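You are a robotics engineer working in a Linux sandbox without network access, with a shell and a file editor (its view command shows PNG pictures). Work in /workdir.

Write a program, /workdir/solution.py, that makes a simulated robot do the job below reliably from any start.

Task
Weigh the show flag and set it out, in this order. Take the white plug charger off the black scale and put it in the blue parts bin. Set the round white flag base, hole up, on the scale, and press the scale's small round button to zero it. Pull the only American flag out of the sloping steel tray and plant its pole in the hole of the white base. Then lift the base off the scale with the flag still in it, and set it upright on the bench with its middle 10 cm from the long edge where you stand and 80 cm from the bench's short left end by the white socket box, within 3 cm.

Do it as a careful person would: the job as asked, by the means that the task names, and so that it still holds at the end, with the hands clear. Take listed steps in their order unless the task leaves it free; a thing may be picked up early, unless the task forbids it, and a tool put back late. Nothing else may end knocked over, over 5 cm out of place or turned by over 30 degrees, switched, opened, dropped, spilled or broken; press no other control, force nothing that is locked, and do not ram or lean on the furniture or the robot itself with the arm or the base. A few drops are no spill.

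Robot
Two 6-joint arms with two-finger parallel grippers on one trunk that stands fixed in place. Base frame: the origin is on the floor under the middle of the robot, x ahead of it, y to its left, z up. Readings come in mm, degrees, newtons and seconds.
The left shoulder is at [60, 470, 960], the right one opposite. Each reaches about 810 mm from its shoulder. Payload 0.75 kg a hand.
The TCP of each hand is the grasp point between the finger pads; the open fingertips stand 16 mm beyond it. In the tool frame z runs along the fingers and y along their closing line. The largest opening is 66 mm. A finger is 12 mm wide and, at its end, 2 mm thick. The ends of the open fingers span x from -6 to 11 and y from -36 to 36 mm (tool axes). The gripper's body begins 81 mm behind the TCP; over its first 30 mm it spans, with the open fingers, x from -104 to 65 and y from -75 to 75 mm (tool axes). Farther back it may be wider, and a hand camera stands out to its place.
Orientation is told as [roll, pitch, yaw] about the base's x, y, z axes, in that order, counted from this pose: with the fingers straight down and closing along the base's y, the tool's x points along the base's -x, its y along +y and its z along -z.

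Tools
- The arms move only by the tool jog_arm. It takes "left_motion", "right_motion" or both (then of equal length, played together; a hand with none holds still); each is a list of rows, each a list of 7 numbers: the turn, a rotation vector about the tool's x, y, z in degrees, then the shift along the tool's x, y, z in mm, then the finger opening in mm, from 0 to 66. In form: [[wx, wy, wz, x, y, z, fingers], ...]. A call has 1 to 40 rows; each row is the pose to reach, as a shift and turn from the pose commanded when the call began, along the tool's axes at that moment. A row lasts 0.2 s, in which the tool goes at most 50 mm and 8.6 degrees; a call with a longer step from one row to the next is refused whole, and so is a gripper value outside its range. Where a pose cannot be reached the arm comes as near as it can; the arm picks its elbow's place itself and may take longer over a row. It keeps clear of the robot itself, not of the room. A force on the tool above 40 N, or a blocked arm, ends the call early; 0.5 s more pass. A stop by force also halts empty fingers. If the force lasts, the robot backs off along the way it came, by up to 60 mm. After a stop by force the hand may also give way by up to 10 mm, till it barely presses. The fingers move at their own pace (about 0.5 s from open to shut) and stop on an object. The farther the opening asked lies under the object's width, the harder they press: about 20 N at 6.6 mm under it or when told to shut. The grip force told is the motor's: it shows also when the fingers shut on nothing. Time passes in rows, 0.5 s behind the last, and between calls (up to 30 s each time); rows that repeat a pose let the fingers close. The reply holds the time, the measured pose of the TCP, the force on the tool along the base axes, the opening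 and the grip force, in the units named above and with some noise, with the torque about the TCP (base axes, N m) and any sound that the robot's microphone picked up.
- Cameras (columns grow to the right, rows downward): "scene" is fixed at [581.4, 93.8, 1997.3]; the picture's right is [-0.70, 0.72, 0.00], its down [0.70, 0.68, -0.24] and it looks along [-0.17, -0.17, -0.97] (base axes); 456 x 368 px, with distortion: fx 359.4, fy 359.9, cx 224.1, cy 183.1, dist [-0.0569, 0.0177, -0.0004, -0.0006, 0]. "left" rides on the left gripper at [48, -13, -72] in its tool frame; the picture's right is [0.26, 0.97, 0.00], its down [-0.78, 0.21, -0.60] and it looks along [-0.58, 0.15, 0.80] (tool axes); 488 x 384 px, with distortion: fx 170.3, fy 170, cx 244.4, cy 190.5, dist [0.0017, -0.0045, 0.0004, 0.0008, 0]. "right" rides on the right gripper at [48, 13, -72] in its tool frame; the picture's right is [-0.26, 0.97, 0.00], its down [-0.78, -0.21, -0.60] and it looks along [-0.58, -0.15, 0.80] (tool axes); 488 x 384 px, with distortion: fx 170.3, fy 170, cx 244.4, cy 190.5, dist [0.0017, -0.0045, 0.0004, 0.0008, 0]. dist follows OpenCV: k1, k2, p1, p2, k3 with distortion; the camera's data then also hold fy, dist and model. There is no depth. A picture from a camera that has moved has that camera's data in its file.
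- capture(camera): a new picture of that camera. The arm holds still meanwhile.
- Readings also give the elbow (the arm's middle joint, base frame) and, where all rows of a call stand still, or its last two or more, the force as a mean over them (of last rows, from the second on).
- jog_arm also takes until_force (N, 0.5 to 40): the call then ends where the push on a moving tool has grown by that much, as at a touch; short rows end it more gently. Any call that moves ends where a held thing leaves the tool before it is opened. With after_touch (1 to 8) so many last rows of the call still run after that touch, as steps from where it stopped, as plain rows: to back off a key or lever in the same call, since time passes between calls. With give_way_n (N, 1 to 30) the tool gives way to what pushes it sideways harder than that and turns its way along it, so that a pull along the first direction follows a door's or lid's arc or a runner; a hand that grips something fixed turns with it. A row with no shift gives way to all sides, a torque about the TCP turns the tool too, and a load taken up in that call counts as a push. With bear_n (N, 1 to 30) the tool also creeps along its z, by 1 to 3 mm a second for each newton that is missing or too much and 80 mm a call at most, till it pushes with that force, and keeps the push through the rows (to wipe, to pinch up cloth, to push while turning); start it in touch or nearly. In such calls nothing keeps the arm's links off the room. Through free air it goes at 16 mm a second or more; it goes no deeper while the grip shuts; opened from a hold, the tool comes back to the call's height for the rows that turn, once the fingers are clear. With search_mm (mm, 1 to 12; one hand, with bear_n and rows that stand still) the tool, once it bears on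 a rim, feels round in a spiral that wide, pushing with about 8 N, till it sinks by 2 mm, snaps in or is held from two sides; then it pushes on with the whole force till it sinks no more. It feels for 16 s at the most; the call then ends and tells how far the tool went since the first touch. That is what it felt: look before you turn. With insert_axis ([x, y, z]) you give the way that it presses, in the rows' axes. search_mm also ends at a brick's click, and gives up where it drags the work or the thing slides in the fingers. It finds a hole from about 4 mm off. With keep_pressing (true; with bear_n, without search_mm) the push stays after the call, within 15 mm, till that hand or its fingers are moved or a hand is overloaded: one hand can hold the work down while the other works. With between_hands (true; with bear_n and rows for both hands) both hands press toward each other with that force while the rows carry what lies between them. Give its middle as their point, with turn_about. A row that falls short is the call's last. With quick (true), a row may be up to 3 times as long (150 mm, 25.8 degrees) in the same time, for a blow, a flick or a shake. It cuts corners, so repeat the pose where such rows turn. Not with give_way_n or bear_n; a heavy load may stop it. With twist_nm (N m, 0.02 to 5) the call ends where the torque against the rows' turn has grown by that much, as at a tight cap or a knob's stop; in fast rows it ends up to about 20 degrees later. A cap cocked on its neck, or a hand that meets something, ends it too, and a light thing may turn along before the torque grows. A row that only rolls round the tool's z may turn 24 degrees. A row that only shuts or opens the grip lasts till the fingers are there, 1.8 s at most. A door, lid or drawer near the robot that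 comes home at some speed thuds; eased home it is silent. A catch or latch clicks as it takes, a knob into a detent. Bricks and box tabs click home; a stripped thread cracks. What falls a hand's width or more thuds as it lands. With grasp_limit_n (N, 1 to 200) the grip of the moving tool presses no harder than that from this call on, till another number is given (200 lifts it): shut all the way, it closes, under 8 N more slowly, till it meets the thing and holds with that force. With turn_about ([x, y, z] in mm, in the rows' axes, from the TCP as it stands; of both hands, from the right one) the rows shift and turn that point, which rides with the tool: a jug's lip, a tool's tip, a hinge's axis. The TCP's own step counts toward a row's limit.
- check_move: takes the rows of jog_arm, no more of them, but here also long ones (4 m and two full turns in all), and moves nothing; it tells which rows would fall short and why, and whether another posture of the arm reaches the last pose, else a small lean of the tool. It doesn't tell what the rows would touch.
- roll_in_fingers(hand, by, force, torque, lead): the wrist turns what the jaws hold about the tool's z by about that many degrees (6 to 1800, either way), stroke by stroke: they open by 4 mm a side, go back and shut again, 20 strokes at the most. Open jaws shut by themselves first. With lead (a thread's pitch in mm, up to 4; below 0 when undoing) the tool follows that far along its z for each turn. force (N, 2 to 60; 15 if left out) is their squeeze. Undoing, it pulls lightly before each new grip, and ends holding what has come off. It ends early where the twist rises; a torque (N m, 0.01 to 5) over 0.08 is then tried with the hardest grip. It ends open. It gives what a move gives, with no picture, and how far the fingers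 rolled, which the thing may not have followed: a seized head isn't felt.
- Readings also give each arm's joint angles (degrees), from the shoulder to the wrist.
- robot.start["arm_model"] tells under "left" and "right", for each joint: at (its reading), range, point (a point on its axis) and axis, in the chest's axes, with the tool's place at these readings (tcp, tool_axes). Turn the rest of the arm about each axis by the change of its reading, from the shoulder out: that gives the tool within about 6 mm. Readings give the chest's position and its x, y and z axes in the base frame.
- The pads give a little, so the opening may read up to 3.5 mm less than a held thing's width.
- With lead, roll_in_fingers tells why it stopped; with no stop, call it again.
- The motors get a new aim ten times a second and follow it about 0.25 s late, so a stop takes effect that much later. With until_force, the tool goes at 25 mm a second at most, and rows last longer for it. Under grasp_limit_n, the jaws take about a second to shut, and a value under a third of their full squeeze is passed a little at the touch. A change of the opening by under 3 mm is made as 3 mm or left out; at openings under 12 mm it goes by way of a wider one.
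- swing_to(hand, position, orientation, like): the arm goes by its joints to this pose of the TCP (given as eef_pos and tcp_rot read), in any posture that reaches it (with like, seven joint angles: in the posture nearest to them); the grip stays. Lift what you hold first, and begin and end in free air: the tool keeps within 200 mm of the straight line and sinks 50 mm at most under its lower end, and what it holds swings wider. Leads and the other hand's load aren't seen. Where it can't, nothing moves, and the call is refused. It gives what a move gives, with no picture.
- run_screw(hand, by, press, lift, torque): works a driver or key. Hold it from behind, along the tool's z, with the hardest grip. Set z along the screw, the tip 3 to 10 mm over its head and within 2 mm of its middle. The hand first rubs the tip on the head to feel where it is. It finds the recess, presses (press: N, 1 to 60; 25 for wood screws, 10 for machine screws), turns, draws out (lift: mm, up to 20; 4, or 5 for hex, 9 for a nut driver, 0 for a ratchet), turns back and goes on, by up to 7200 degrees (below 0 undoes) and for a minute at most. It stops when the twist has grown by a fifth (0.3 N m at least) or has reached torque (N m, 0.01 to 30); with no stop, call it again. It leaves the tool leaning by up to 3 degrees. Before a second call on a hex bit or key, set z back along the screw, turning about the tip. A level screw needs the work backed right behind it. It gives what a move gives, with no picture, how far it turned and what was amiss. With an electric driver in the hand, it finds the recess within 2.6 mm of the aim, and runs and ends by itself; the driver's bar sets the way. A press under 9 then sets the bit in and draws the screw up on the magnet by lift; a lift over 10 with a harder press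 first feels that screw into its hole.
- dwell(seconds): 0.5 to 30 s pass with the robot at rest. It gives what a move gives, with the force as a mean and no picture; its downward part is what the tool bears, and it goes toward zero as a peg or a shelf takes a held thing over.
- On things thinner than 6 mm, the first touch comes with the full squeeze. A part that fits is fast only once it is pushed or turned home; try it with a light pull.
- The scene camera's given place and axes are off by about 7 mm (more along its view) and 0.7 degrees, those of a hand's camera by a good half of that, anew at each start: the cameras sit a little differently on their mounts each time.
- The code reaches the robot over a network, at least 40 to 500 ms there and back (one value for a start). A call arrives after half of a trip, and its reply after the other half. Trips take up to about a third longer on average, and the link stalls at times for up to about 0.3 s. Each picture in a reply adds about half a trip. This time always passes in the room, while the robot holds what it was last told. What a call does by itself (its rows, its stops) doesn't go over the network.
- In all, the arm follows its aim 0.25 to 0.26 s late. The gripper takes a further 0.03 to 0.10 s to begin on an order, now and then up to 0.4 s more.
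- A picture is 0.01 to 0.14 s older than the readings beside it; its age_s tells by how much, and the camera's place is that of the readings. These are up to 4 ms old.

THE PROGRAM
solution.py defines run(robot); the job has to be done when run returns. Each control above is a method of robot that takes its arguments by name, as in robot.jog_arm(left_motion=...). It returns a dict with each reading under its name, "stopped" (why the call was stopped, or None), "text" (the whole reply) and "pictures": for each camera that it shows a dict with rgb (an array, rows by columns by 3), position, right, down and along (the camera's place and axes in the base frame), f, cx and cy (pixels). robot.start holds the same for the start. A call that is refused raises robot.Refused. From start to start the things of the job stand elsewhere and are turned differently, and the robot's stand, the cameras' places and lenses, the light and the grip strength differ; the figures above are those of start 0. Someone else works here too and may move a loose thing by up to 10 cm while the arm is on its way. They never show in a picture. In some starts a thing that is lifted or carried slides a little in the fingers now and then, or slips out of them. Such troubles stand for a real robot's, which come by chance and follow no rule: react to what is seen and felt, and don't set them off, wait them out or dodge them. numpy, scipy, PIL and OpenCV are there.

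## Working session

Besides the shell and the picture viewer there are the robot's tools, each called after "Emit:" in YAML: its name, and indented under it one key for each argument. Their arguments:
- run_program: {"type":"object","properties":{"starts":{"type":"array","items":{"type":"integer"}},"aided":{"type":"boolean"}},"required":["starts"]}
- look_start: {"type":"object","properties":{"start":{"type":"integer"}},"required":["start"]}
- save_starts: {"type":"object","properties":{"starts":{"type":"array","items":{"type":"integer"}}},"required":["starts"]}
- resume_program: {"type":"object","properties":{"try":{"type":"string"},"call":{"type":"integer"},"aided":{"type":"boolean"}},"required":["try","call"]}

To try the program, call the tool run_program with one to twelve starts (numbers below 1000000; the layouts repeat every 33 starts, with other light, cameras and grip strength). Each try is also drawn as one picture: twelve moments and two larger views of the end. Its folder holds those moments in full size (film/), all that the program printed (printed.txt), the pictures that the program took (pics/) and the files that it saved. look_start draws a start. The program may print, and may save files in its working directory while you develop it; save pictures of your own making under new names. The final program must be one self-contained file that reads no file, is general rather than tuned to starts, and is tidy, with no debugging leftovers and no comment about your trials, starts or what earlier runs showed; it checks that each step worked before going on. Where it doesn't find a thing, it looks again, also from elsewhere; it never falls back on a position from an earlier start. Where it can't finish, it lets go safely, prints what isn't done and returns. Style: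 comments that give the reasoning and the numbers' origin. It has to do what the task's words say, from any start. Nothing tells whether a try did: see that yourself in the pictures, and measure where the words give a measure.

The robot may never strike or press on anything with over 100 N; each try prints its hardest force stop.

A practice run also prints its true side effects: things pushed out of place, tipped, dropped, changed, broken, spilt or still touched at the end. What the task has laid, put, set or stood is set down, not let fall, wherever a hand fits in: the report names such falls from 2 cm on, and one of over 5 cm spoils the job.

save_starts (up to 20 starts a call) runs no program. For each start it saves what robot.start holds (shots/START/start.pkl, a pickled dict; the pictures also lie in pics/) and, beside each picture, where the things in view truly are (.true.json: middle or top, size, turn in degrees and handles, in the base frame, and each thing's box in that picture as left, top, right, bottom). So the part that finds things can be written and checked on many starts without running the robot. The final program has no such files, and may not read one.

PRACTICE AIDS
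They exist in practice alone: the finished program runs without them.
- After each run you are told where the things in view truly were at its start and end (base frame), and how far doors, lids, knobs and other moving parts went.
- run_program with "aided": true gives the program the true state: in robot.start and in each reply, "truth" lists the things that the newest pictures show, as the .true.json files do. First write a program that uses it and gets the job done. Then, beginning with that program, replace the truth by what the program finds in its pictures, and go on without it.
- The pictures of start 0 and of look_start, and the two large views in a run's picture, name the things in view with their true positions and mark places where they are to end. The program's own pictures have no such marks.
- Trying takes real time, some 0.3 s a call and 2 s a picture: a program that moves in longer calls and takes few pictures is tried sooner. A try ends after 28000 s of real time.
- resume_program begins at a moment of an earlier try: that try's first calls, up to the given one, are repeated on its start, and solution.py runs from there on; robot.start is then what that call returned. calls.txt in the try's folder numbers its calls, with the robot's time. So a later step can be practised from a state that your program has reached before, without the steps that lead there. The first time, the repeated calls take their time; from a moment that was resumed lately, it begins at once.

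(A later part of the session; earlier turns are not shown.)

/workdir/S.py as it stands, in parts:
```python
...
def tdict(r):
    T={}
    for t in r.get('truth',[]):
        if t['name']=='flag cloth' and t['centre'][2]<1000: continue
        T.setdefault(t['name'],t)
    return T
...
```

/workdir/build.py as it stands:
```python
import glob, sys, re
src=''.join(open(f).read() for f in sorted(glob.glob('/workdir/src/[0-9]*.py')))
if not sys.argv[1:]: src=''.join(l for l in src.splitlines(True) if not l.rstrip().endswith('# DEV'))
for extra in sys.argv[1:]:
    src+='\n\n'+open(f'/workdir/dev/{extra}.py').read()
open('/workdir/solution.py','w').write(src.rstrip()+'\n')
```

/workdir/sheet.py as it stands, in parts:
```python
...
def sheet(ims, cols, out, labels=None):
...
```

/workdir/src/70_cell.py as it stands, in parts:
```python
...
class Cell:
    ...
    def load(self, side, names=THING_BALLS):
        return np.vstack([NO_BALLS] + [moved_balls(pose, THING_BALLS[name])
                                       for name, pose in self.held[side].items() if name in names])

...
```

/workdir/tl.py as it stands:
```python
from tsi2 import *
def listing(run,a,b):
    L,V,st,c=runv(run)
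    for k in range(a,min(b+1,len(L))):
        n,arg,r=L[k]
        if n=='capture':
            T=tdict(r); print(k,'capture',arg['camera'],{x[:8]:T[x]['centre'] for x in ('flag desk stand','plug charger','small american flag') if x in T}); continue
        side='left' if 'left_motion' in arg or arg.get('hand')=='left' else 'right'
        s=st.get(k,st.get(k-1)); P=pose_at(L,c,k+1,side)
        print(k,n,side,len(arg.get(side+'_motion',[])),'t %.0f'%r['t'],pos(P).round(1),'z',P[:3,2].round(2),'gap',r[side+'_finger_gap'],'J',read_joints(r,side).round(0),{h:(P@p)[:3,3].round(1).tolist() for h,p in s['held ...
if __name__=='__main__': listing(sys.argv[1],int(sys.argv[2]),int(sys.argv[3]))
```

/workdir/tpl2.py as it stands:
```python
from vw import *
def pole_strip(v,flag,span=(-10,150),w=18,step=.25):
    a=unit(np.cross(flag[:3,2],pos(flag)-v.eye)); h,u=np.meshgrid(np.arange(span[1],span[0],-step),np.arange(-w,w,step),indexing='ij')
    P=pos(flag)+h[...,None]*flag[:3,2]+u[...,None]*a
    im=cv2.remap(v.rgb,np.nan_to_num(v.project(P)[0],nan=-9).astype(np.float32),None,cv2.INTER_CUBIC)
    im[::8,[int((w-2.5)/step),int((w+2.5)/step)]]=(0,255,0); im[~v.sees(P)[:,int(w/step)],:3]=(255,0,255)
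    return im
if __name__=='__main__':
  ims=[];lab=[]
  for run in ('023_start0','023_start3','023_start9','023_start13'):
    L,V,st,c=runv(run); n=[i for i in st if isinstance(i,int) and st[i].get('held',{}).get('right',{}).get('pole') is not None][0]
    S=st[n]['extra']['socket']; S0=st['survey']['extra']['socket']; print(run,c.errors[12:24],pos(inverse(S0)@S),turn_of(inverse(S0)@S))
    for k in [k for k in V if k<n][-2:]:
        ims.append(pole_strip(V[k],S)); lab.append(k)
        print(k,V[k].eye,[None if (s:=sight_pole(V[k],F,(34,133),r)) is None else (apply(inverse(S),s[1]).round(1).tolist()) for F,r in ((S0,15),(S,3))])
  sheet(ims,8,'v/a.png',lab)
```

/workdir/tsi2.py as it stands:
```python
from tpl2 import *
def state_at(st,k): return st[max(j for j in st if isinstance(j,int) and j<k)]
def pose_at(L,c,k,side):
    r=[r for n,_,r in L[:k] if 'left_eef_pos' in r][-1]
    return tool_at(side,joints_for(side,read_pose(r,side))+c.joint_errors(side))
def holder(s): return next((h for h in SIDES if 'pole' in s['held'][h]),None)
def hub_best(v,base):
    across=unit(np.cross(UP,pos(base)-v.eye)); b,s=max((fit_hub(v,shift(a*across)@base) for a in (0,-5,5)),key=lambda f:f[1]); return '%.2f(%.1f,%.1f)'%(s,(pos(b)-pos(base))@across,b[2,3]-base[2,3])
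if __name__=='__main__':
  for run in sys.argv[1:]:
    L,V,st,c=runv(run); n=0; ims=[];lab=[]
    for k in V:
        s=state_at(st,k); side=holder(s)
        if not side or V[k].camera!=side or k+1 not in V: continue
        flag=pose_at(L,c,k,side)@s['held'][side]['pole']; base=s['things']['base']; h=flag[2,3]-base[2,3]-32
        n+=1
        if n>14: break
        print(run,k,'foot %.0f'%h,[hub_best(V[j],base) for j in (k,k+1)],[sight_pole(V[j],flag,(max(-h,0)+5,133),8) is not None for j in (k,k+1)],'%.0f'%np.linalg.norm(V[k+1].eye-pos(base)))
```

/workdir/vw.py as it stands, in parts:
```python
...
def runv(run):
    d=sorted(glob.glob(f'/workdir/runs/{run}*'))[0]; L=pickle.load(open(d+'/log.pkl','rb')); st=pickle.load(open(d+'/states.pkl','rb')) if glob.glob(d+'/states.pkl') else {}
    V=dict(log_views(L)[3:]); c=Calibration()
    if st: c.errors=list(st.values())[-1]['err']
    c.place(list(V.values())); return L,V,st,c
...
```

```bash
cd /workdir && export OMP_NUM_THREADS=1 && python -c "
import numpy as np; print(np.random.default_rng(102).normal(0,5,2))"; cat > tmv3.py <<'E'
from tsi2 import *
import os
N={'plug charger':'charger','flag desk stand':'base','parts bin':'bin','kitchen scale pan':'scale'}
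n=0
for d in [d for p in sys.argv[1:] for d in sorted(glob.glob('runs/'+p+'*'))]:
    run=os.path.basename(d)
    try: L=pickle.load(open(d+'/log.pkl','rb')); st=pickle.load(open(d+'/states.pkl','rb'))
    except Exception: continue
    if 'survey' not in st: continue
    n+=1; last={}; touched=set()
    for k,(nm,a,r) in enumerate(L):
        for h in st.get(k,{}).get('held',{}).values():
            for t in h: last.pop(t,None)
        held={t for j in range(max(k-3,0),k+3) for h in st.get(j,{}).get('held',{}).values() for t in h}
        if nm not in('capture','start'): continue
        for name,t in tdict(r).items():
            if name in N and N[name] not in held:
                p=np.array(t.get('centre',t.get('top'))); x=N[name]
                if x in last and np.linalg.norm(p-last[x][1])>14: print(run,x,'calls',last[x][0],k,last[x][1],'->',p-last[x][1])
                last[x]=k,p
print(n)
E
python tmv3.py 02 03 04
```

```text
[ 3.12864699 10.82162679]
023_start13 charger calls 62 65 [ 430. -161.  820.] -> [-56. -10.   0.]
024_start9 base calls 85 88 [ 606. -423.  806.] -> [  8. -95.   0.]
026_start13 base calls 83 86 [ 570. -356.  806.] -> [-51.  37.   0.]
027_start28 base calls 85 88 [ 581. -366.  806.] -> [-85.  13.   0.]
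029_start12 base calls 82 87 [ 624. -183.  806.] -> [-94.  23.   0.]
029_start6 base calls 81 87 [ 572. -218.  806.] -> [-40. -48.   0.]
031_start25 charger calls 64 67 [533.  20. 820.] -> [ 56. -19.   0.]
031_start29 base calls 146 154 [ 507. -175.  806.] -> [23. 17.  0.]
031_start29 base calls 169 176 [ 530. -158.  806.] -> [17. 33.  0.]
031_start29 charger calls 184 190 [487. 140. 814.] -> [-1. 27.  0.]
031_start29 bin calls 184 190 [480. 137. 822.] -> [-1. 28.  0.]
031_start29 scale calls 184 190 [558. -13. 808.] -> [ 3. 48.  0.]
031_start29 charger calls 200 202 [486. 168. 814.] -> [-1. 47.  0.]
031_start29 bin calls 200 202 [479. 166. 822.] -> [-2. 47.  0.]
031_start29 scale calls 200 202 [561.  36. 808.] -> [-10.  44.   0.]
031_start32 base calls 80 83 [ 478. -119.  806.] -> [-67.  64.   0.]
033_start35 charger calls 65 68 [446. 120. 820.] -> [ 87. -16.   0.]
034_start17 base calls 98 103 [ 617. -126.  806.] -> [-52.  46.   0.]
034_start2 charger calls 66 74 [446. 120. 820.] -> [-28.  35.   0.]
038_start0 base calls 86 89 [533.  37. 806.] -> [-56.  13.   0.]
038_start11 base calls 90 98 [ 454. -398.  806.] -> [-66. -33.   0.]
039_start11 base calls 82 85 [ 454. -398.  806.] -> [ 41. -56.   0.]
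041_start107 base calls 87 90 [502. -87. 806.] -> [ 41. -53.   0.]
046_start108 base calls 88 91 [ 606. -423.  806.] -> [-16.  85.   0.]
046_start110 base calls 65 66 [ 454. -398.  806.] -> [ 266. -102.    0.]
046_start110 base calls 66 76 [ 720. -500.  806.] -> [-266.  102.    0.]
78
```

```bash
cd /workdir && python build.py state log
```

```text
(no output)
```

Emit:
run_program:
  starts: [113,114,115,116,117,118,119,120,121,122]
  aided: true

```text
start 113: the program ran to its end; ended at 444 s after 184 calls; force stops 0; side effects: none; picture: runs/048_start113/film.png
truly, at the start (base frame, mm): plug charger middle [480.0, 1.0, 820.0], turned 90.0 degrees; parts bin middle [430.0, 131.0, 822.0], turned -90.0 degrees; flag desk stand middle [579.0, -160.0, 806.0], turned -178.0 degrees; kitchen scale pan top [508.0, -19.0, 808.0], turned -90.0 degrees; kitchen scale tare button middle [404.0, -74.0, 809.0], slid to -0.0 (shut 0.0, open 2.0); small american flag middle [539.0, -580.0, 1082.0], turned -57.0 degrees; white stand's hole top [579.0, -160.0, 797.0], turned -178.0 degrees; demo bench top [710.0, -140.0, 790.0], turned 90.0 degrees; degreaser spray trigger middle [397.0, 484.0, 1015.0], turned to -0.0 degrees (shut 0.0, open 20.0); degreaser spray middle [410.0, 450.0, 925.0], turned -70.0 degrees; flag cloth middle [500.0, -628.0, 1110.0], its own corners [[541.0, -586.0, 1093.0], [463.0, -661.0, 1035.0], [428.0, -597.0, 1094.0], [540.0, -610.0, 1191.0]], 41% lying open; display turntable plug middle [605.0, 479.0, 880.0], turned 0.0 degrees; sponge bowl middle [410.0, 275.0, 815.0], turned 90.0 degrees
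truly, at the end (base frame, mm): plug charger middle [434.0, 138.0, 816.0], turned 92.0 degrees; parts bin middle [430.0, 132.0, 822.0], turned -90.0 degrees; flag desk stand middle [440.0, -255.0, 806.0], turned 149.0 degrees; kitchen scale pan top [508.0, -19.0, 808.0], turned -90.0 degrees; kitchen scale tare button middle [404.0, -74.0, 809.0], slid to -0.0 (shut 0.0, open 2.0); small american flag middle [442.0, -261.0, 937.0], turned 8.0 degrees; white stand's hole top [440.0, -255.0, 797.0], turned 149.0 degrees; demo bench top [710.0, -140.0, 790.0], turned 90.0 degrees; flag cloth middle [453.0, -309.0, 970.0], its own corners [[446.0, -261.0, 949.0], [470.0, -358.0, 896.0], [388.0, -343.0, 940.0], [447.0, -267.0, 1051.0]], 49% lying open
truly, parts that move: kitchen scale tare button slides from 0 (shut) to 2 (open) mm: -0 at the start, -0 to 2 on the way, -0 at the end; degreaser spray trigger turns from 0 (shut) to 20 (open) degrees: -0 at the start, -0 to -0 on the way, -0 at the end; turntable plate turns from 0 (shut) to 360 (open) degrees: 0.3 at the start, 0.3 to 0.3 on the way, 0.3 at the end
== [59] survey
white 1879
== [79] charger_to_bin
== [100] base_to_scale
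   [109] heard: click
zero 0.13439463
zero 0.94807595
== [116] zero_scale
 pull -0 pull 7 pull 14 pull 22 pull 31   foot 1 1.0   foot 1 -0.5
   sight base [1.99 0.75] foot [-0.51 -0.59] rise 0.6 hi -0.1 dist 201 cross 88  -1.1 -0.7/-3.4>-8.9  0.3 -0.1/-17.1>-23.0
   deep 1 [array([-0.44, -0.33, 23.26]), array([-0.54, -0.68, 23.91])]
== [164] plant_flag
goal miss [3.46 2.5  0.  ]
== [182] set_out
The job is done.
calls 184 pics 58 cpu 14

start 114: the program ran to its end; ended at 577 s after 248 calls; force stops 1, the hardest at 40 N; side effects: none; picture: runs/048_start114/film.png
truly, at the start (base frame, mm): plug charger middle [530.0, 45.0, 820.0], turned 90.0 degrees; parts bin middle [480.0, 175.0, 822.0], turned -90.0 degrees; flag desk stand middle [525.0, -262.0, 806.0], turned 14.0 degrees; kitchen scale pan top [558.0, 25.0, 808.0], turned -90.0 degrees; kitchen scale tare button middle [454.0, -30.0, 809.0], slid to -0.0 (shut 0.0, open 2.0); small american flag middle [589.0, -530.0, 1082.0], turned -57.0 degrees; white stand's hole top [525.0, -262.0, 797.0], turned 14.0 degrees; demo bench top [760.0, -90.0, 790.0], turned 90.0 degrees; degreaser spray trigger middle [447.0, 535.0, 1015.0], turned to -0.0 degrees (shut 0.0, open 20.0); degreaser spray middle [460.0, 500.0, 925.0], turned -70.0 degrees; flag cloth middle [550.0, -577.0, 1110.0], its own corners [[592.0, -536.0, 1093.0], [514.0, -611.0, 1035.0], [478.0, -547.0, 1094.0], [590.0, -560.0, 1191.0]], 41% lying open; sponge bowl middle [460.0, 325.0, 815.0], turned 90.0 degrees
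truly, at the end (base frame, mm): plug charger middle [472.0, 180.0, 818.0], turned 89.0 degrees; parts bin middle [479.0, 177.0, 822.0], turned -91.0 degrees; flag desk stand middle [482.0, -204.0, 806.0], turned 61.0 degrees; kitchen scale pan top [558.0, 25.0, 808.0], turned -90.0 degrees; kitchen scale tare button middle [454.0, -30.0, 809.0], slid to -0.0 (shut 0.0, open 2.0); small american flag middle [476.0, -206.0, 937.0], turned -20.0 degrees; white stand's hole top [482.0, -204.0, 797.0], turned 61.0 degrees; demo bench top [760.0, -90.0, 790.0], turned 90.0 degrees; flag cloth middle [458.0, -248.0, 969.0], its own corners [[479.0, -208.0, 949.0], [448.0, -297.0, 895.0], [388.0, -237.0, 936.0], [474.0, -210.0, 1051.0]], 48% lying open
truly, parts that move: kitchen scale tare button slides from 0 (shut) to 2 (open) mm: -0 at the start, -0 to 1.2 on the way, -0 at the end; degreaser spray trigger turns from 0 (shut) to 20 (open) degrees: -0 at the start, -0 to -0 on the way, -0 at the end; turntable plate turns from 0 (shut) to 360 (open) degrees: 0.3 at the start, 0.3 to 0.3 on the way, 0.3 at the end
== [62] survey
   [73] STOP stopped in row 4 (left hand): the force on the tool passed its limit at 40 N (the readings are from after the 
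   [75] STOP stopped in row 7 (left hand): the held thing left the tool; the commanded pose is now the measured one
Setback: left arm: stopped in row 7 (left hand): the held thing left the tool; the commanded pose is now the measured one.
   look_for charger
white 2086
== [111] charger_to_bin
== [137] base_to_scale
   [145] heard: click
zero 0.27491242
zero 0.92087287
== [152] zero_scale
 pull 0 pull 6 pull 13 pull 18 pull 23 pull 28   foot 1 -0.5   foot 1 0.5
   sight base [-1.7 -0.1] foot [2.56 0.18] rise -2.3 hi 0.7 dist 175 cross 91  0.8 0.0/-4.8>-5.5  1.4 1.0/-16.9>-17.4  0.7 0.7/-21.4>-24.3
   deep 1 [array([-0.36, -0.06, 24.83]), array([-1.02, -0.31, 24.89])]
== [209] plant_flag
   [220] STOP stopped in row 7 (right hand): the held thing left the tool; the commanded pose is now the measured one
Setback: right arm: stopped in row 7 (right hand): the held thing left the tool; the commanded pose is now the measured one.
   look_for base
goal miss [-2.75  3.07  0.  ]
== [245] set_out
The job is done.
calls 248 pics 67 cpu 17

start 115: the program ran to its end; ended at 644 s after 244 calls; force stops 0; side effects: none; picture: runs/048_start115/film.png
truly, at the start (base frame, mm): plug charger middle [576.0, 120.0, 820.0], turned 90.0 degrees; parts bin middle [535.0, 266.0, 822.0], turned 90.0 degrees; flag desk stand middle [556.0, -134.0, 806.0], turned -137.0 degrees; kitchen scale pan top [604.0, 100.0, 808.0], turned -90.0 degrees; kitchen scale tare button middle [500.0, 45.0, 809.0], slid to -0.0 (shut 0.0, open 2.0); small american flag middle [539.0, -380.0, 1082.0], turned -57.0 degrees; white stand's hole top [556.0, -134.0, 797.0], turned -137.0 degrees; demo bench top [710.0, 60.0, 790.0], turned 90.0 degrees; flag cloth middle [500.0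, -428.0, 1110.0], its own corners [[541.0, -386.0, 1093.0], [463.0, -461.0, 1035.0], [428.0, -397.0, 1094.0], [540.0, -410.0, 1191.0]], 41% lying open; locating pin middle [524.0, -518.0, 951.0], turned 90.0 degrees; locating pin middle [524.0, -534.0, 947.0], turned 90.0 degrees; locating pin middle [524.0, -550.0, 943.0], turned 90.0 degrees; locating pin middle [524.0, -566.0, 939.0], turned 90.0 degrees; degreaser spray middle [410.0, 650.0, 925.0], turned -70.0 degrees; locating pin middle [524.0, -582.0, 934.0], turned 90.0 degrees; sponge bowl middle [410.0, 475.0, 815.0], turned 90.0 degrees
truly, at the end (base frame, mm): plug charger middle [534.0, 280.0, 809.0], turned 100.0 degrees; parts bin middle [535.0, 266.0, 822.0], turned 90.0 degrees; flag desk stand middle [434.0, -57.0, 806.0], turned -99.0 degrees; kitchen scale pan top [604.0, 100.0, 808.0], turned -90.0 degrees; kitchen scale tare button middle [500.0, 45.0, 809.0], slid to -0.0 (shut 0.0, open 2.0); small american flag middle [438.0, -62.0, 937.0], turned 75.0 degrees; white stand's hole top [434.0, -57.0, 797.0], turned -99.0 degrees; demo bench top [710.0, 60.0, 790.0], turned 90.0 degrees; degreaser spray middle [410.0, 650.0, 925.0], turned -70.0 degrees; sponge bowl middle [410.0, 475.0, 815.0], turned 90.0 degrees
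truly, parts that move: kitchen scale tare button slides from 0 (shut) to 2 (open) mm: -0 at the start, -0 to 2 on the way, -0 at the end; degreaser spray trigger turns from 0 (shut) to 20 (open) degrees: -0 at the start, -0 to -0 on the way, -0 at the end; turntable plate turns from 0 (shut) to 360 (open) degrees: 0.3 at the start, 0.3 to 0.3 on the way, 0.3 at the end; button slides from 0 (shut) to 2 (open) mm: -0 at the start, -0 to -0 on the way, -0 at the end
== [65] survey
white 1873
== [84] charger_to_bin
== [125] base_to_scale
   [133] heard: click
zero 0.91386396
== [138] zero_scale
 pull 0 pull 7 pull 14 pull 20 pull 29   foot 1 -0.1   foot 1 -0.1
   sight base [ 3.95 -0.76] foot [ 1.12 -1.15] rise -0.3 hi -0.8 dist 154 cross -88  -0.4 0.0/0.9>0.2
   sight base [-0.66 -0.68] foot [0.08 0.44] rise 0.7 hi -1.4 dist 152 cross -92  -0.6 0.2/0.9>0.8
   sight base [ 0.26 -0.02] foot [-0.18 -0.32] rise -0.9 hi -0.7 dist 152 cross -90  1.3 0.1/-4.0>-6.1  0.1 -0.8/-17.8>-22.2
   deep 0 [array([ 0.35,  0.15, 22.16]), array([-0.33, -0.5 , 24.03])]
== [216] plant_flag
goal miss [-3.78 -2.22  0.  ]
== [242] set_out
The job is done.
calls 244 pics 66 cpu 20

start 116: the program ran to its end; ended at 526 s after 222 calls; force stops 0; side effects: none; picture: runs/048_start116/film.png
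truly, at the start (base frame, mm): plug charger middle [598.0, 70.0, 820.0], turned 90.0 degrees; parts bin middle [455.0, 221.0, 822.0], turned 103.0 degrees; flag desk stand middle [617.0, -126.0, 806.0], turned -108.0 degrees; kitchen scale pan top [626.0, 50.0, 808.0], turned -90.0 degrees; kitchen scale tare button middle [522.0, -5.0, 809.0], slid to -0.0 (shut 0.0, open 2.0); small american flag middle [589.0, -430.0, 1082.0], turned -57.0 degrees; white stand's hole top [617.0, -126.0, 797.0], turned -108.0 degrees; demo bench top [760.0, 10.0, 790.0], turned 90.0 degrees; degreaser spray trigger middle [447.0, 635.0, 1015.0], turned to -0.0 degrees (shut 0.0, open 20.0); degreaser spray middle [460.0, 600.0, 925.0], turned -70.0 degrees; flag cloth middle [550.0, -477.0, 1110.0], its own corners [[592.0, -436.0, 1093.0], [513.0, -511.0, 1035.0], [478.0, -447.0, 1094.0], [590.0, -460.0, 1191.0]], 41% lying open; sponge bowl middle [460.0, 425.0, 815.0], turned 90.0 degrees; washer middle [426.0, 237.0, 795.0], turned -167.0 degrees
truly, at the end (base frame, mm): plug charger middle [448.0, 234.0, 810.0], turned 90.0 degrees; parts bin middle [452.0, 223.0, 822.0], turned 104.0 degrees; flag desk stand middle [481.0, -107.0, 806.0], turned -111.0 degrees; kitchen scale pan top [626.0, 50.0, 808.0], turned -90.0 degrees; kitchen scale tare button middle [522.0, -5.0, 809.0], slid to -0.0 (shut 0.0, open 2.0); small american flag middle [483.0, -113.0, 937.0], turned 8.0 degrees; white stand's hole top [481.0, -107.0, 797.0], turned -111.0 degrees; demo bench top [760.0, 10.0, 790.0], turned 90.0 degrees
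truly, parts that move: kitchen scale tare button slides from 0 (shut) to 2 (open) mm: -0 at the start, -0 to 2 on the way, -0 at the end; degreaser spray trigger turns from 0 (shut) to 20 (open) degrees: -0 at the start, -0 to -0 on the way, -0 at the end; turntable plate turns from 0 (shut) to 360 (open) degrees: 0.4 at the start, 0.4 to 0.4 on the way, 0.4 at the end
== [60] survey
   [70] STOP stopped in row 7 (left hand): the held thing left the tool; the commanded pose is now the measured one
Setback: left arm: stopped in row 7 (left hand): the held thing left the tool; the commanded pose is now the measured one.
   look_for charger
white 1892
== [104] charger_to_bin
== [129] base_to_scale
   [136] heard: click
zero 0.15908042
zero 0.8912003
== [144] zero_scale
 pull 0 pull 8 pull 15 pull 25   foot 1 2.0   foot 1 -2.6
   sight base [-0.11  0.69] foot [-2.21 -0.63] rise 0.7 hi 0.2 dist 175 cross 91  0.1 0.3/-4.7>-6.7  0.7 -0.5/-20.5>-22.9
   deep 1 [array([-0.88, -2.15, 23.62]), array([-0.78, -0.04, 22.68])]
== [197] plant_flag
goal miss [-6.05 -0.35  0.  ]
== [220] set_out
The job is done.
calls 222 pics 63 cpu 16

start 117: the program ran to its end; ended at 456 s after 217 calls; force stops 0; side effects: none; picture: runs/048_start117/film.png
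truly, at the start (base frame, mm): plug charger middle [558.0, 20.0, 820.0], turned 90.0 degrees; parts bin middle [458.0, 176.0, 822.0], turned 84.0 degrees; flag desk stand middle [647.0, -202.0, 806.0], turned -117.0 degrees; kitchen scale pan top [586.0, 0.0, 808.0], turned -90.0 degrees; kitchen scale tare button middle [482.0, -55.0, 809.0], slid to -0.0 (shut 0.0, open 2.0); small american flag middle [539.0, -480.0, 1082.0], turned -57.0 degrees; white stand's hole top [647.0, -202.0, 797.0], turned -117.0 degrees; demo bench top [710.0, -40.0, 790.0], turned 90.0 degrees; degreaser spray middle [410.0, 550.0, 925.0], turned -70.0 degrees; flag cloth middle [500.0, -528.0, 1110.0], its own corners [[541.0, -486.0, 1093.0], [463.0, -561.0, 1035.0], [428.0, -497.0, 1094.0], [540.0, -510.0, 1191.0]], 41% lying open; sponge bowl middle [410.0, 375.0, 815.0], turned 90.0 degrees
truly, at the end (base frame, mm): plug charger middle [462.0, 190.0, 814.0], turned 83.0 degrees; parts bin middle [458.0, 176.0, 822.0], turned 84.0 degrees; flag desk stand middle [436.0, -155.0, 806.0], turned -129.0 degrees; kitchen scale pan top [586.0, 0.0, 808.0], turned -90.0 degrees; kitchen scale tare button middle [482.0, -55.0, 809.0], slid to -0.0 (shut 0.0, open 2.0); small american flag middle [442.0, -155.0, 937.0], turned 0.0 degrees; white stand's hole top [436.0, -155.0, 797.0], turned -129.0 degrees; demo bench top [710.0, -40.0, 790.0], turned 90.0 degrees; degreaser spray middle [410.0, 550.0, 925.0], turned -70.0 degrees; flag cloth middle [448.0, -202.0, 971.0], its own corners [[447.0, -155.0, 949.0], [457.0, -256.0, 900.0], [379.0, -225.0, 943.0], [451.0, -155.0, 1050.0]], 49% lying open
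truly, parts that move: kitchen scale tare button slides from 0 (shut) to 2 (open) mm: -0 at the start, -0 to 1.9 on the way, -0 at the end; degreaser spray trigger turns from 0 (shut) to 20 (open) degrees: -0 at the start, -0 to -0 on the way, -0 at the end; turntable plate turns from 0 (shut) to 360 (open) degrees: 0.4 at the start, 0.4 to 0.4 on the way, 0.4 at the end
== [61] survey
   [71] STOP stopped in row 13 (right hand): the held thing left the tool; the commanded pose is now the measured one
Setback: right arm: stopped in row 13 (right hand): the held thing left the tool; the commanded pose is now the measured one.
   look_for charger
Setback: the charger has been moved.
white 1861
== [108] charger_to_bin
== [130] base_to_scale
   [144] heard: click
zero 0.2643204
zero 0.9241835
== [151] zero_scale
 pull 0 pull 8 pull 15 pull 23 pull 30   foot 1 -2.4   foot 1 -3.4
   sight base [ 0.92 -2.33] foot [-2.18 -0.4 ] rise 1.3 hi -0.1 dist 170 cross 82  -0.4 -0.3/-3.7>-9.3  -1.2 -0.0/-20.4>-23.8
   deep 2 [array([-0.1 ,  0.31, 23.36]), array([-0.83, -0.34, 23.99])]
== [195] plant_flag
goal miss [1.82 2.34 0.  ]
== [214] set_out
The job is done.
calls 217 pics 65 cpu 22

start 118: the program ran to its end; ended at 494 s after 204 calls; force stops 0; side effects: none; picture: runs/048_start118/film.png
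truly, at the start (base frame, mm): plug charger middle [480.0, 150.0, 820.0], turned 90.0 degrees; parts bin middle [436.0, 314.0, 822.0], turned -93.0 degrees; flag desk stand middle [553.0, -33.0, 806.0], turned -142.0 degrees; kitchen scale pan top [508.0, 130.0, 808.0], turned -90.0 degrees; kitchen scale tare button middle [404.0, 75.0, 809.0], slid to -0.0 (shut 0.0, open 2.0); small american flag middle [539.0, -380.0, 1082.0], turned -57.0 degrees; white stand's hole top [553.0, -33.0, 797.0], turned -142.0 degrees; demo bench top [710.0, 60.0, 790.0], turned 90.0 degrees; flag cloth middle [500.0, -428.0, 1110.0], its own corners [[541.0, -386.0, 1093.0], [463.0, -461.0, 1035.0], [428.0, -397.0, 1094.0], [540.0, -410.0, 1191.0]], 41% lying open; locating pin middle [524.0, -518.0, 951.0], turned 90.0 degrees; locating pin middle [524.0, -534.0, 947.0], turned 90.0 degrees; locating pin middle [524.0, -550.0, 943.0], turned 90.0 degrees; locating pin middle [524.0, -566.0, 939.0], turned 90.0 degrees; degreaser spray middle [410.0, 650.0, 925.0], turned -70.0 degrees; locating pin middle [524.0, -582.0, 934.0], turned 90.0 degrees; sponge bowl middle [410.0, 475.0, 815.0], turned 90.0 degrees
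truly, at the end (base frame, mm): plug charger middle [441.0, 320.0, 816.0], turned 91.0 degrees; parts bin middle [436.0, 314.0, 822.0], turned -93.0 degrees; flag desk stand middle [435.0, -55.0, 806.0], turned -100.0 degrees; kitchen scale pan top [508.0, 130.0, 808.0], turned -90.0 degrees; kitchen scale tare button middle [404.0, 75.0, 809.0], slid to -0.0 (shut 0.0, open 2.0); small american flag middle [439.0, -60.0, 937.0], turned 27.0 degrees; white stand's hole top [435.0, -55.0, 797.0], turned -100.0 degrees; demo bench top [710.0, 60.0, 790.0], turned 90.0 degrees; degreaser spray middle [410.0, 650.0, 925.0], turned -70.0 degrees; sponge bowl middle [410.0, 475.0, 815.0], turned 90.0 degrees
truly, parts that move: kitchen scale tare button slides from 0 (shut) to 2 (open) mm: -0 at the start, -0 to 2 on the way, -0 at the end; degreaser spray trigger turns from 0 (shut) to 20 (open) degrees: -0 at the start, -0 to -0 on the way, -0 at the end; turntable plate turns from 0 (shut) to 360 (open) degrees: 0.3 at the start, 0.3 to 0.3 on the way, 0.3 at the end
== [64] survey
   look_for charger
Setback: the charger has been moved.
white 1812
== [97] charger_to_bin
== [118] base_to_scale
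   [126] heard: click
zero 0.9203839
== [131] zero_scale
 pull -0 pull 8 pull 15 pull 22 pull 29   foot 1 0.1   foot 1 -0.9
   sight base [ 0.52 -0.44] foot [-0.77 -0.41] rise -0.4 hi 1.0 dist 176 cross 93  0.3 1.1/1.0>-6.6  -0.2 -1.2/-19.6>-23.2
   deep 2 [array([-0.43, -0.36, 24.66]), array([-1.65,  0.33, 24.17])]
== [177] plant_flag
goal miss [-0.97  0.4   0.  ]
== [202] set_out
The job is done.
calls 204 pics 62 cpu 18

start 119: the program ran to its end; ended at 580 s after 264 calls; force stops 0; side effects: none; picture: runs/048_start119/film.png
truly, at the start (base frame, mm): plug charger middle [619.0, 170.0, 820.0], turned 90.0 degrees; parts bin middle [662.0, 305.0, 822.0], turned -96.0 degrees; flag desk stand middle [549.0, -69.0, 806.0], turned -29.0 degrees; kitchen scale pan top [647.0, 150.0, 808.0], turned -90.0 degrees; small american flag middle [589.0, -330.0, 1082.0], turned -57.0 degrees; white stand's hole top [549.0, -69.0, 797.0], turned -29.0 degrees; demo bench top [760.0, 110.0, 790.0], turned 90.0 degrees; flag cloth middle [550.0, -378.0, 1110.0], its own corners [[591.0, -336.0, 1093.0], [513.0, -411.0, 1035.0], [478.0, -347.0, 1094.0], [590.0, -360.0, 1191.0]], 41% lying open; degreaser spray middle [460.0, 700.0, 925.0], turned -70.0 degrees; sponge bowl middle [460.0, 525.0, 815.0], turned 90.0 degrees
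truly, at the end (base frame, mm): plug charger middle [654.0, 306.0, 812.0], turned 134.0 degrees; parts bin middle [666.0, 314.0, 822.0], turned -97.0 degrees; flag desk stand middle [484.0, -5.0, 806.0], turned 2.0 degrees; kitchen scale pan top [647.0, 150.0, 808.0], turned -90.0 degrees; kitchen scale tare button middle [543.0, 95.0, 809.0], slid to -0.0 (shut 0.0, open 2.0); small american flag middle [489.0, -10.0, 937.0], turned 58.0 degrees; white stand's hole top [484.0, -5.0, 797.0], turned 2.0 degrees; demo bench top [760.0, 110.0, 790.0], turned 90.0 degrees
truly, parts that move: kitchen scale tare button slides from 0 (shut) to 2 (open) mm: -0 at the start, -0 to 2 on the way, -0 at the end; degreaser spray trigger turns from 0 (shut) to 20 (open) degrees: -0 at the start, -0 to -0 on the way, -0 at the end; turntable plate turns from 0 (shut) to 360 (open) degrees: 0.3 at the start, 0.3 to 0.3 on the way, 0.3 at the end
== [64] survey
white 1838
== [87] charger_to_bin
   look_for base
Setback: the base has been moved.
== [128] base_to_scale
   [136] heard: click
zero 0.86506253
== [141] zero_scale
 pull 0 pull 7 pull 13 pull 17 pull 21 pull 28   foot 1 0.8   foot 1 -3.2
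   sight base [-1.26  1.16] foot [-0.4   0.66] rise 0.6 hi -0.8 dist 201 cross -86  0.7 1.3/0.0>0.1
   sight base [ 0.54 -0.91] foot [-0.52 -0.29] rise -0.2 hi -1.1 dist 201 cross -85  0.4 -0.7/-0.0>-0.2
   sight base [0.68 0.36] foot [0.4  0.39] rise 0.3 hi -1.2 dist 202 cross -85  -1.1 -0.3/-3.8>-9.1  0.1 -1.1/-11.4>-11.4  0.9 -1.2/-11.6>-12.5  2.3 -1.4/-11.9>-12.5  2.7 -1.6/-13.2>-13.6
   deep 1 [array([-0.84,  0.25, 13.95]), array([ 0.51, -1.36, 16.6 ])]
   look_for base
== [237] plant_flag
goal miss [0.62 0.5  0.  ]
== [261] set_out
The job is done.
calls 264 pics 69 cpu 19

start 120: the program ran to its end; ended at 393 s after 181 calls; force stops 0; side effects: none; picture: runs/048_start120/film.png
truly, at the start (base frame, mm): plug charger middle [527.0, 20.0, 820.0], turned 90.0 degrees; parts bin middle [460.0, 199.0, 822.0], turned 116.0 degrees; flag desk stand middle [448.0, -218.0, 806.0], turned -17.0 degrees; kitchen scale pan top [555.0, 0.0, 808.0], turned -90.0 degrees; kitchen scale tare button middle [451.0, -55.0, 809.0], slid to -0.0 (shut 0.0, open 2.0); small american flag middle [539.0, -480.0, 1082.0], turned -57.0 degrees; white stand's hole top [448.0, -218.0, 797.0], turned -17.0 degrees; demo bench top [710.0, -40.0, 790.0], turned 90.0 degrees; degreaser spray middle [410.0, 550.0, 925.0], turned -70.0 degrees; sponge bowl middle [410.0, 375.0, 815.0], turned 90.0 degrees; flag cloth middle [500.0, -528.0, 1110.0], its own corners [[541.0, -486.0, 1093.0], [463.0, -561.0, 1035.0], [428.0, -497.0, 1094.0], [540.0, -510.0, 1191.0]], 41% lying open; display turntable plug middle [605.0, 579.0, 880.0], turned 0.0 degrees
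truly, at the end (base frame, mm): plug charger middle [452.0, 210.0, 809.0], turned 129.0 degrees; parts bin middle [460.0, 199.0, 822.0], turned 116.0 degrees; flag desk stand middle [437.0, -154.0, 806.0], turned 64.0 degrees; kitchen scale pan top [555.0, 0.0, 808.0], turned -90.0 degrees; kitchen scale tare button middle [451.0, -55.0, 809.0], slid to -0.0 (shut 0.0, open 2.0); small american flag middle [439.0, -159.0, 937.0], turned 14.0 degrees; white stand's hole top [437.0, -154.0, 797.0], turned 64.0 degrees; demo bench top [710.0, -40.0, 790.0], turned 90.0 degrees; degreaser spray middle [410.0, 550.0, 925.0], turned -70.0 degrees; flag cloth middle [455.0, -206.0, 969.0], its own corners [[443.0, -159.0, 949.0], [477.0, -252.0, 895.0], [393.0, -244.0, 938.0], [445.0, -165.0, 1051.0]], 47% lying open
truly, parts that move: kitchen scale tare button slides from 0 (shut) to 2 (open) mm: -0 at the start, -0 to 1.4 on the way, -0 at the end; turntable plate turns from 0 (shut) to 360 (open) degrees: 0.4 at the start, 0.4 to 0.4 on the way, 0.4 at the end; degreaser spray trigger turns from 0 (shut) to 20 (open) degrees: -0 at the start, -0 to -0 on the way, -0 at the end
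== [62] survey
white 1963
== [81] charger_to_bin
== [103] base_to_scale
   [110] heard: click
zero 0.7974221
== [115] zero_scale
 pull -0 pull 5 pull 11 pull 17 pull 23 pull 30   foot 1 2.1   foot 1 -1.0
   sight base [0.71 0.41] foot [-1.   -0.13] rise -0.0 hi 0.1 dist 174 cross 93  0.2 -0.8/-3.1>-7.3  -1.1 -1.3/-19.0>-22.0
   deep 1 [array([-0.76, -0.7 , 23.35]), array([-0.84, -0.24, 22.52])]
== [159] plant_flag
goal miss [1.12 2.2  0.  ]
== [178] set_out
The job is done.
calls 181 pics 57 cpu 14

start 121: the program ran to its end; ended at 503 s after 215 calls; force stops 0; side effects: none; picture: runs/048_start121/film.png
truly, at the start (base frame, mm): plug charger middle [486.0, 170.0, 820.0], turned 90.0 degrees; parts bin middle [454.0, 336.0, 822.0], turned 168.0 degrees; flag desk stand middle [548.0, -63.0, 806.0], turned -101.0 degrees; kitchen scale pan top [514.0, 150.0, 808.0], turned -90.0 degrees; kitchen scale tare button middle [410.0, 95.0, 809.0], slid to -0.0 (shut 0.0, open 2.0); small american flag middle [589.0, -330.0, 1082.0], turned -57.0 degrees; white stand's hole top [548.0, -63.0, 797.0], turned -101.0 degrees; demo bench top [760.0, 110.0, 790.0], turned 90.0 degrees; flag cloth middle [550.0, -378.0, 1110.0], its own corners [[591.0, -336.0, 1093.0], [513.0, -411.0, 1035.0], [478.0, -347.0, 1094.0], [590.0, -360.0, 1191.0]], 41% lying open; locating pin middle [574.0, -484.0, 947.0], turned 90.0 degrees; locating pin middle [574.0, -500.0, 943.0], turned 90.0 degrees; locating pin middle [607.0, -404.0, 968.0], turned 90.0 degrees; degreaser spray middle [460.0, 700.0, 925.0], turned -70.0 degrees; sponge bowl middle [460.0, 525.0, 815.0], turned 90.0 degrees; washer middle [427.0, 316.0, 795.0], turned -102.0 degrees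; bolt middle [469.0, 333.0, 803.0], turned -102.0 degrees
truly, at the end (base frame, mm): plug charger middle [440.0, 332.0, 811.0], turned 168.0 degrees; parts bin middle [454.0, 336.0, 822.0], turned 168.0 degrees; flag desk stand middle [487.0, -8.0, 806.0], turned -30.0 degrees; kitchen scale pan top [514.0, 150.0, 808.0], turned -90.0 degrees; kitchen scale tare button middle [410.0, 95.0, 809.0], slid to -0.0 (shut 0.0, open 2.0); small american flag middle [489.0, -14.0, 937.0], turned 34.0 degrees; white stand's hole top [487.0, -8.0, 797.0], turned -30.0 degrees; demo bench top [760.0, 110.0, 790.0], turned 90.0 degrees
truly, parts that move: kitchen scale tare button slides from 0 (shut) to 2 (open) mm: -0 at the start, -0 to 1 on the way, -0 at the end; degreaser spray trigger turns from 0 (shut) to 20 (open) degrees: -0 at the start, -0 to -0 on the way, -0 at the end; turntable plate turns from 0 (shut) to 360 (open) degrees: 0.3 at the start, 0.3 to 0.3 on the way, 0.3 at the end
== [65] survey
white 1631
== [85] charger_to_bin
   look_for base
Setback: the base has been moved.
== [123] base_to_scale
   [132] heard: click
zero 0.9220693
== [137] zero_scale
 pull 0 pull 5 pull 13 pull 20 pull 29   foot 1 -1.0   foot 1 -1.5
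   sight base [-2.65 -1.96] foot [-1.13 -1.13] rise 1.0 hi -0.0 dist 173 cross 96  0.2 -1.1/-1.6>-5.1  0.2 0.4/-9.1>-9.6  -0.0 -0.2/-17.6>-16.4  2.3 1.1/-17.2>-22.2
   deep 2 [array([-0.08,  0.13, 23.06]), array([ 0.07, -1.39, 22.28])]
== [189] plant_flag
goal miss [-3.85 -1.68  0.  ]
== [213] set_out
The job is done.
calls 215 pics 62 cpu 17

start 122: the program ran to its end; ended at 429 s after 200 calls; force stops 0; side effects: none; picture: runs/048_start122/film.png
truly, at the start (base frame, mm): plug charger middle [525.0, -80.0, 820.0], turned 90.0 degrees; parts bin middle [499.0, 96.0, 822.0], turned 11.0 degrees; flag desk stand middle [633.0, -308.0, 806.0], turned -5.0 degrees; kitchen scale pan top [553.0, -100.0, 808.0], turned -90.0 degrees; kitchen scale tare button middle [449.0, -155.0, 809.0], slid to -0.0 (shut 0.0, open 2.0); small american flag middle [539.0, -580.0, 1082.0], turned -57.0 degrees; white stand's hole top [633.0, -308.0, 797.0], turned -5.0 degrees; demo bench top [710.0, -140.0, 790.0], turned 90.0 degrees; degreaser spray trigger middle [397.0, 484.0, 1015.0], turned to -0.0 degrees (shut 0.0, open 20.0); degreaser spray middle [410.0, 450.0, 925.0], turned -70.0 degrees; flag cloth middle [500.0, -628.0, 1110.0], its own corners [[541.0, -586.0, 1093.0], [463.0, -661.0, 1035.0], [428.0, -597.0, 1094.0], [540.0, -610.0, 1191.0]], 41% lying open; display turntable plug middle [605.0, 479.0, 880.0], turned 0.0 degrees
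truly, at the end (base frame, mm): plug charger middle [513.0, 99.0, 814.0], turned 10.0 degrees; parts bin middle [499.0, 96.0, 822.0], turned 11.0 degrees; flag desk stand middle [435.0, -252.0, 806.0], turned -30.0 degrees; kitchen scale pan top [553.0, -100.0, 808.0], turned -90.0 degrees; kitchen scale tare button middle [449.0, -155.0, 809.0], slid to -0.0 (shut 0.0, open 2.0); small american flag middle [437.0, -258.0, 937.0], turned 14.0 degrees; white stand's hole top [435.0, -252.0, 797.0], turned -30.0 degrees; demo bench top [710.0, -140.0, 790.0], turned 90.0 degrees; degreaser spray middle [410.0, 450.0, 925.0], turned -70.0 degrees; flag cloth middle [452.0, -305.0, 969.0], its own corners [[441.0, -258.0, 949.0], [473.0, -352.0, 896.0], [390.0, -343.0, 939.0], [442.0, -264.0, 1051.0]], 48% lying open
truly, parts that move: kitchen scale tare button slides from 0 (shut) to 2 (open) mm: -0 at the start, -0 to 2 on the way, -0 at the end; degreaser spray trigger turns from 0 (shut) to 20 (open) degrees: -0 at the start, -0 to -0 on the way, -0 at the end; turntable plate turns from 0 (shut) to 360 (open) degrees: 0.3 at the start, 0.3 to 0.3 on the way, 0.3 at the end
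== [57] survey
white 1739
== [97] charger_to_bin
== [119] base_to_scale
   [127] heard: click
zero 0.0776526
zero 0.91023105
== [134] zero_scale
 pull 0 pull 5 pull 11 pull 17 pull 25   foot 1 -1.4   foot 1 -0.9
   sight base [1.2  0.57] foot [-1.11 -0.54] rise 1.3 hi -0.7 dist 194 cross 83  -0.2 -0.5/-2.5>-5.1  -0.3 0.7/-19.4>-23.6
   deep 2 [array([ 0.1 ,  0.88, 22.99]), array([ 0.56, -0.53, 23.75])]
== [178] plant_flag
goal miss [-0.43  4.45  0.  ]
== [196] set_out
The job is done.
calls 200 pics 60 cpu 19
```

```bash
cd /workdir && export OMP_NUM_THREADS=1 && python tl.py 048_start114 66 79 | cut -c1-230; python tl.py 048_start116 64 74| cut -c1-230; python tl.py 048_start117 65 75| cut -c1-230; python - <<'E'
from tsi2 import *
ims=[];lab=[]
for run,a,b in (('048_start114',64,84),('048_start116',62,78),('048_start117',63,80)):
    L,V,st,c=runv(run); ks=[k for k in V if a<=k<=b and V[k].camera!='scene'][:4]
    ims+=[V[k].rgb for k in ks]+[np.zeros((384,488,3),np.uint8)]*(4-len(ks)); lab+=['%s %d'%(run,k) for k in ks]+['']*(4-len(ks))
    for k in range(a,b):
        if L[k][0]=='jog_arm': s='left' if 'left_motion' in L[k][1] else 'right'; print(k,L[k][2][s+'_gripper_force'],end=' | ')
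    print()
sheet(ims,4,'v/a.png',lab)
E
```

```text
66 capture left {'flag des': [525.0, -262.0, 806.0], 'plug cha': [530.0, 45.0, 820.0], 'small am': [589.0, -530.0, 1082.0]}
67 capture scene {'flag des': [525.0, -262.0, 806.0], 'plug cha': [530.0, 45.0, 820.0], 'small am': [589.0, -530.0, 1082.0]}
68 jog_arm left 12 t 200 [532.5  56.  850.7] z [ 0.01 -0.41 -0.91] gap 66.1 J [ -35.   55.   44.  -22.   68. -121.] {}
69 jog_arm left 11 t 202 [532.9  45.9 829.9] z [ 0.01 -0.41 -0.91] gap 66.1 J [ -36.   59.   42.  -22.   66. -122.] {}
70 jog_arm left 2 t 204 [532.9  46.4 825.2] z [ 0.   -0.41 -0.91] gap 66.1 J [ -36.   59.   41.  -22.   66. -122.] {}
71 jog_arm left 1 t 205 [533.2  46.2 825.3] z [ 0.   -0.41 -0.91] gap 35.0 J [ -36.   59.   41.  -22.   67. -122.] {'charger': [531.7, 38.6, 808.0]}
72 jog_arm left 14 t 209 [533.4  46.3 851.3] z [-0.   -0.4  -0.91] gap 35.0 J [ -36.   58.   38.  -22.   71. -124.] {'charger': [531.9, 38.8, 834.0]}
73 jog_arm left 12 t 210 [533.4  54.7 853.1] z [-0.02 -0.4  -0.91] gap 35.0 J [ -35.   57.   40.  -22.   71. -122.] {'charger': [531.6, 47.2, 835.8]}
74 swing_to left 0 t 211 [533.4  54.5 853.2] z [-0.02 -0.4  -0.91] gap 35.0 J [ -35.   57.   40.  -22.   71. -122.] {'charger': [531.6, 47.0, 835.9]}
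75 jog_arm left 10 t 214 [542.8  98.2 878. ] z [-0.04 -0.4  -0.91] gap 25.1 J [ -30.   52.   45.  -24.   74. -114.] {}
76 swing_to left 0 t 215 [543.2  98.7 879.2] z [-0.04 -0.4  -0.92] gap 25.1 J [ -30.   52.   45.  -24.   74. -114.] {}
77 jog_arm left 1 t 216 [543.9  98.1 878.8] z [-0.03 -0.4  -0.92] gap 50.2 J [ -30.   52.   45.  -24.   74. -114.] {}
78 jog_arm right 1 t 217 [ 244.8 -499.2 1215.3] z [ 0.41 -0.05 -0.91] gap 66.1 J [-10. -39.  95.  -0. 100.   0.] {}
79 capture scene {'flag des': [525.0, -262.0, 806.0], 'plug cha': [540.0, 77.0, 820.0], 'small am': [589.0, -530.0, 1082.0]}
64 capture left {'flag des': [617.0, -126.0, 806.0], 'plug cha': [598.0, 70.0, 820.0], 'small am': [589.0, -430.0, 1082.0]}
65 capture scene {'flag des': [617.0, -126.0, 806.0], 'plug cha': [598.0, 70.0, 820.0], 'small am': [589.0, -430.0, 1082.0]}
66 jog_arm left 9 t 197 [598.6  78.5 844.1] z [ 0.11 -0.69 -0.71] gap 66.1 J [-26.  58.  48. -45.  56.  80.] {}
67 jog_arm left 10 t 200 [601.7  62.1 826.8] z [ 0.11 -0.7  -0.71] gap 65.7 J [-27.  63.  42. -44.  56.  77.] {}
68 jog_arm left 1 t 202 [601.6  61.9 826.7] z [ 0.11 -0.7  -0.71] gap 36.9 J [-27.  63.  42. -44.  56.  78.] {'charger': [601.4, 58.0, 808.0]}
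69 jog_arm left 13 t 205 [600.   61.9 847.7] z [ 0.11 -0.69 -0.72] gap 36.9 J [-27.  61.  40. -42.  58.  74.] {'charger': [599.6, 58.2, 829.0]}
70 jog_arm left 12 t 208 [589.8 101.7 876.8] z [ 0.06 -0.59 -0.8 ] gap 25.1 J [-25.  55.  44. -34.  66.  75.] {}
71 swing_to left 0 t 209 [589.9 102.1 876.5] z [ 0.06 -0.59 -0.8 ] gap 25.1 J [-25.  55.  44. -34.  66.  75.] {}
72 jog_arm left 1 t 210 [590.2 102.  876.9] z [ 0.06 -0.59 -0.8 ] gap 50.2 J [-25.  55.  44. -34.  66.  75.] {}
73 jog_arm right 1 t 211 [ 241.  -501.8 1219.6] z [ 0.41 -0.06 -0.91] gap 66.1 J [-10. -39.  94.  -0. 100.   0.] {}
74 capture scene {'flag des': [617.0, -126.0, 806.0], 'plug cha': [589.0, 90.0, 820.0], 'small am': [589.0, -430.0, 1082.0]}
65 capture right {'flag des': [647.0, -202.0, 806.0], 'plug cha': [558.0, 20.0, 820.0], 'small am': [539.0, -480.0, 1082.0]}
66 capture scene {'flag des': [647.0, -202.0, 806.0], 'plug cha': [558.0, 20.0, 820.0], 'small am': [539.0, -480.0, 1082.0]}
67 jog_arm right 8 t 186 [556.2 -17.9 844.6] z [ 0.13  0.69 -0.71] gap 65.9 J [ 33.  55.  53.  46.  46. 104.] {}
68 jog_arm right 9 t 189 [559.8  -1.7 825.9] z [ 0.13  0.69 -0.71] gap 65.9 J [ 34.  61.  46.  45.  47. 107.] {}
69 jog_arm right 1 t 190 [559.8  -1.4 826. ] z [ 0.13  0.69 -0.71] gap 35.7 J [ 34.  61.  46.  45.  47. 107.] {'charger': [559.3, 7.7, 808.0]}
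70 jog_arm right 11 t 193 [559.4  -2.1 847.4] z [ 0.12  0.69 -0.72] gap 35.7 J [ 34.  59.  45.  42.  50. 111.] {'charger': [558.5, 6.8, 829.3]}
71 jog_arm right 15 t 197 [409.2  16.3 834.2] z [-0.05  0.7  -0.71] gap 25.4 J [44. 42. 81. 59. 40. 86.] {'charger': [406.4, 25.0, 816.1]}
72 jog_arm left 1 t 198 [ 244.7  503.5 1214. ] z [ 0.39  0.07 -0.92] gap 65.9 J [  8. -38.  95.   7. 100.   5.] {}
73 swing_to right 0 t 198 [409.1  16.2 834.2] z [-0.04  0.7  -0.71] gap 25.4 J [44. 42. 81. 59. 40. 86.] {}
74 jog_arm right 1 t 199 [409.3  16.4 834.5] z [-0.05  0.7  -0.71] gap 50.4 J [44. 42. 80. 59. 40. 85.] {}
75 jog_arm right 15 t 203 [410.9  -8.3 890.3] z [-0.05  0.69 -0.72] gap 50.4 J [41. 34. 83. 54. 45. 91.] {}
64 0.0 | 65 0.0 | 68 0.1 | 69 0.0 | 70 0.0 | 71 26.1 | 72 25.7 | 73 26.3 | 75 0.1 | 77 0.0 | 78 0.0 | 80 0.1 | 81 0.0 | 83 0.1 | 
62 0.0 | 63 0.0 | 66 0.0 | 67 0.0 | 68 33.5 | 69 32.9 | 70 0.1 | 72 0.1 | 73 0.1 | 75 0.1 | 76 0.1 | 
63 0.0 | 64 0.1 | 67 0.1 | 68 0.1 | 69 32.7 | 70 33.3 | 71 0.0 | 72 0.0 | 74 0.1 | 75 0.0 | 77 0.1 | 78 0.0 | 
```

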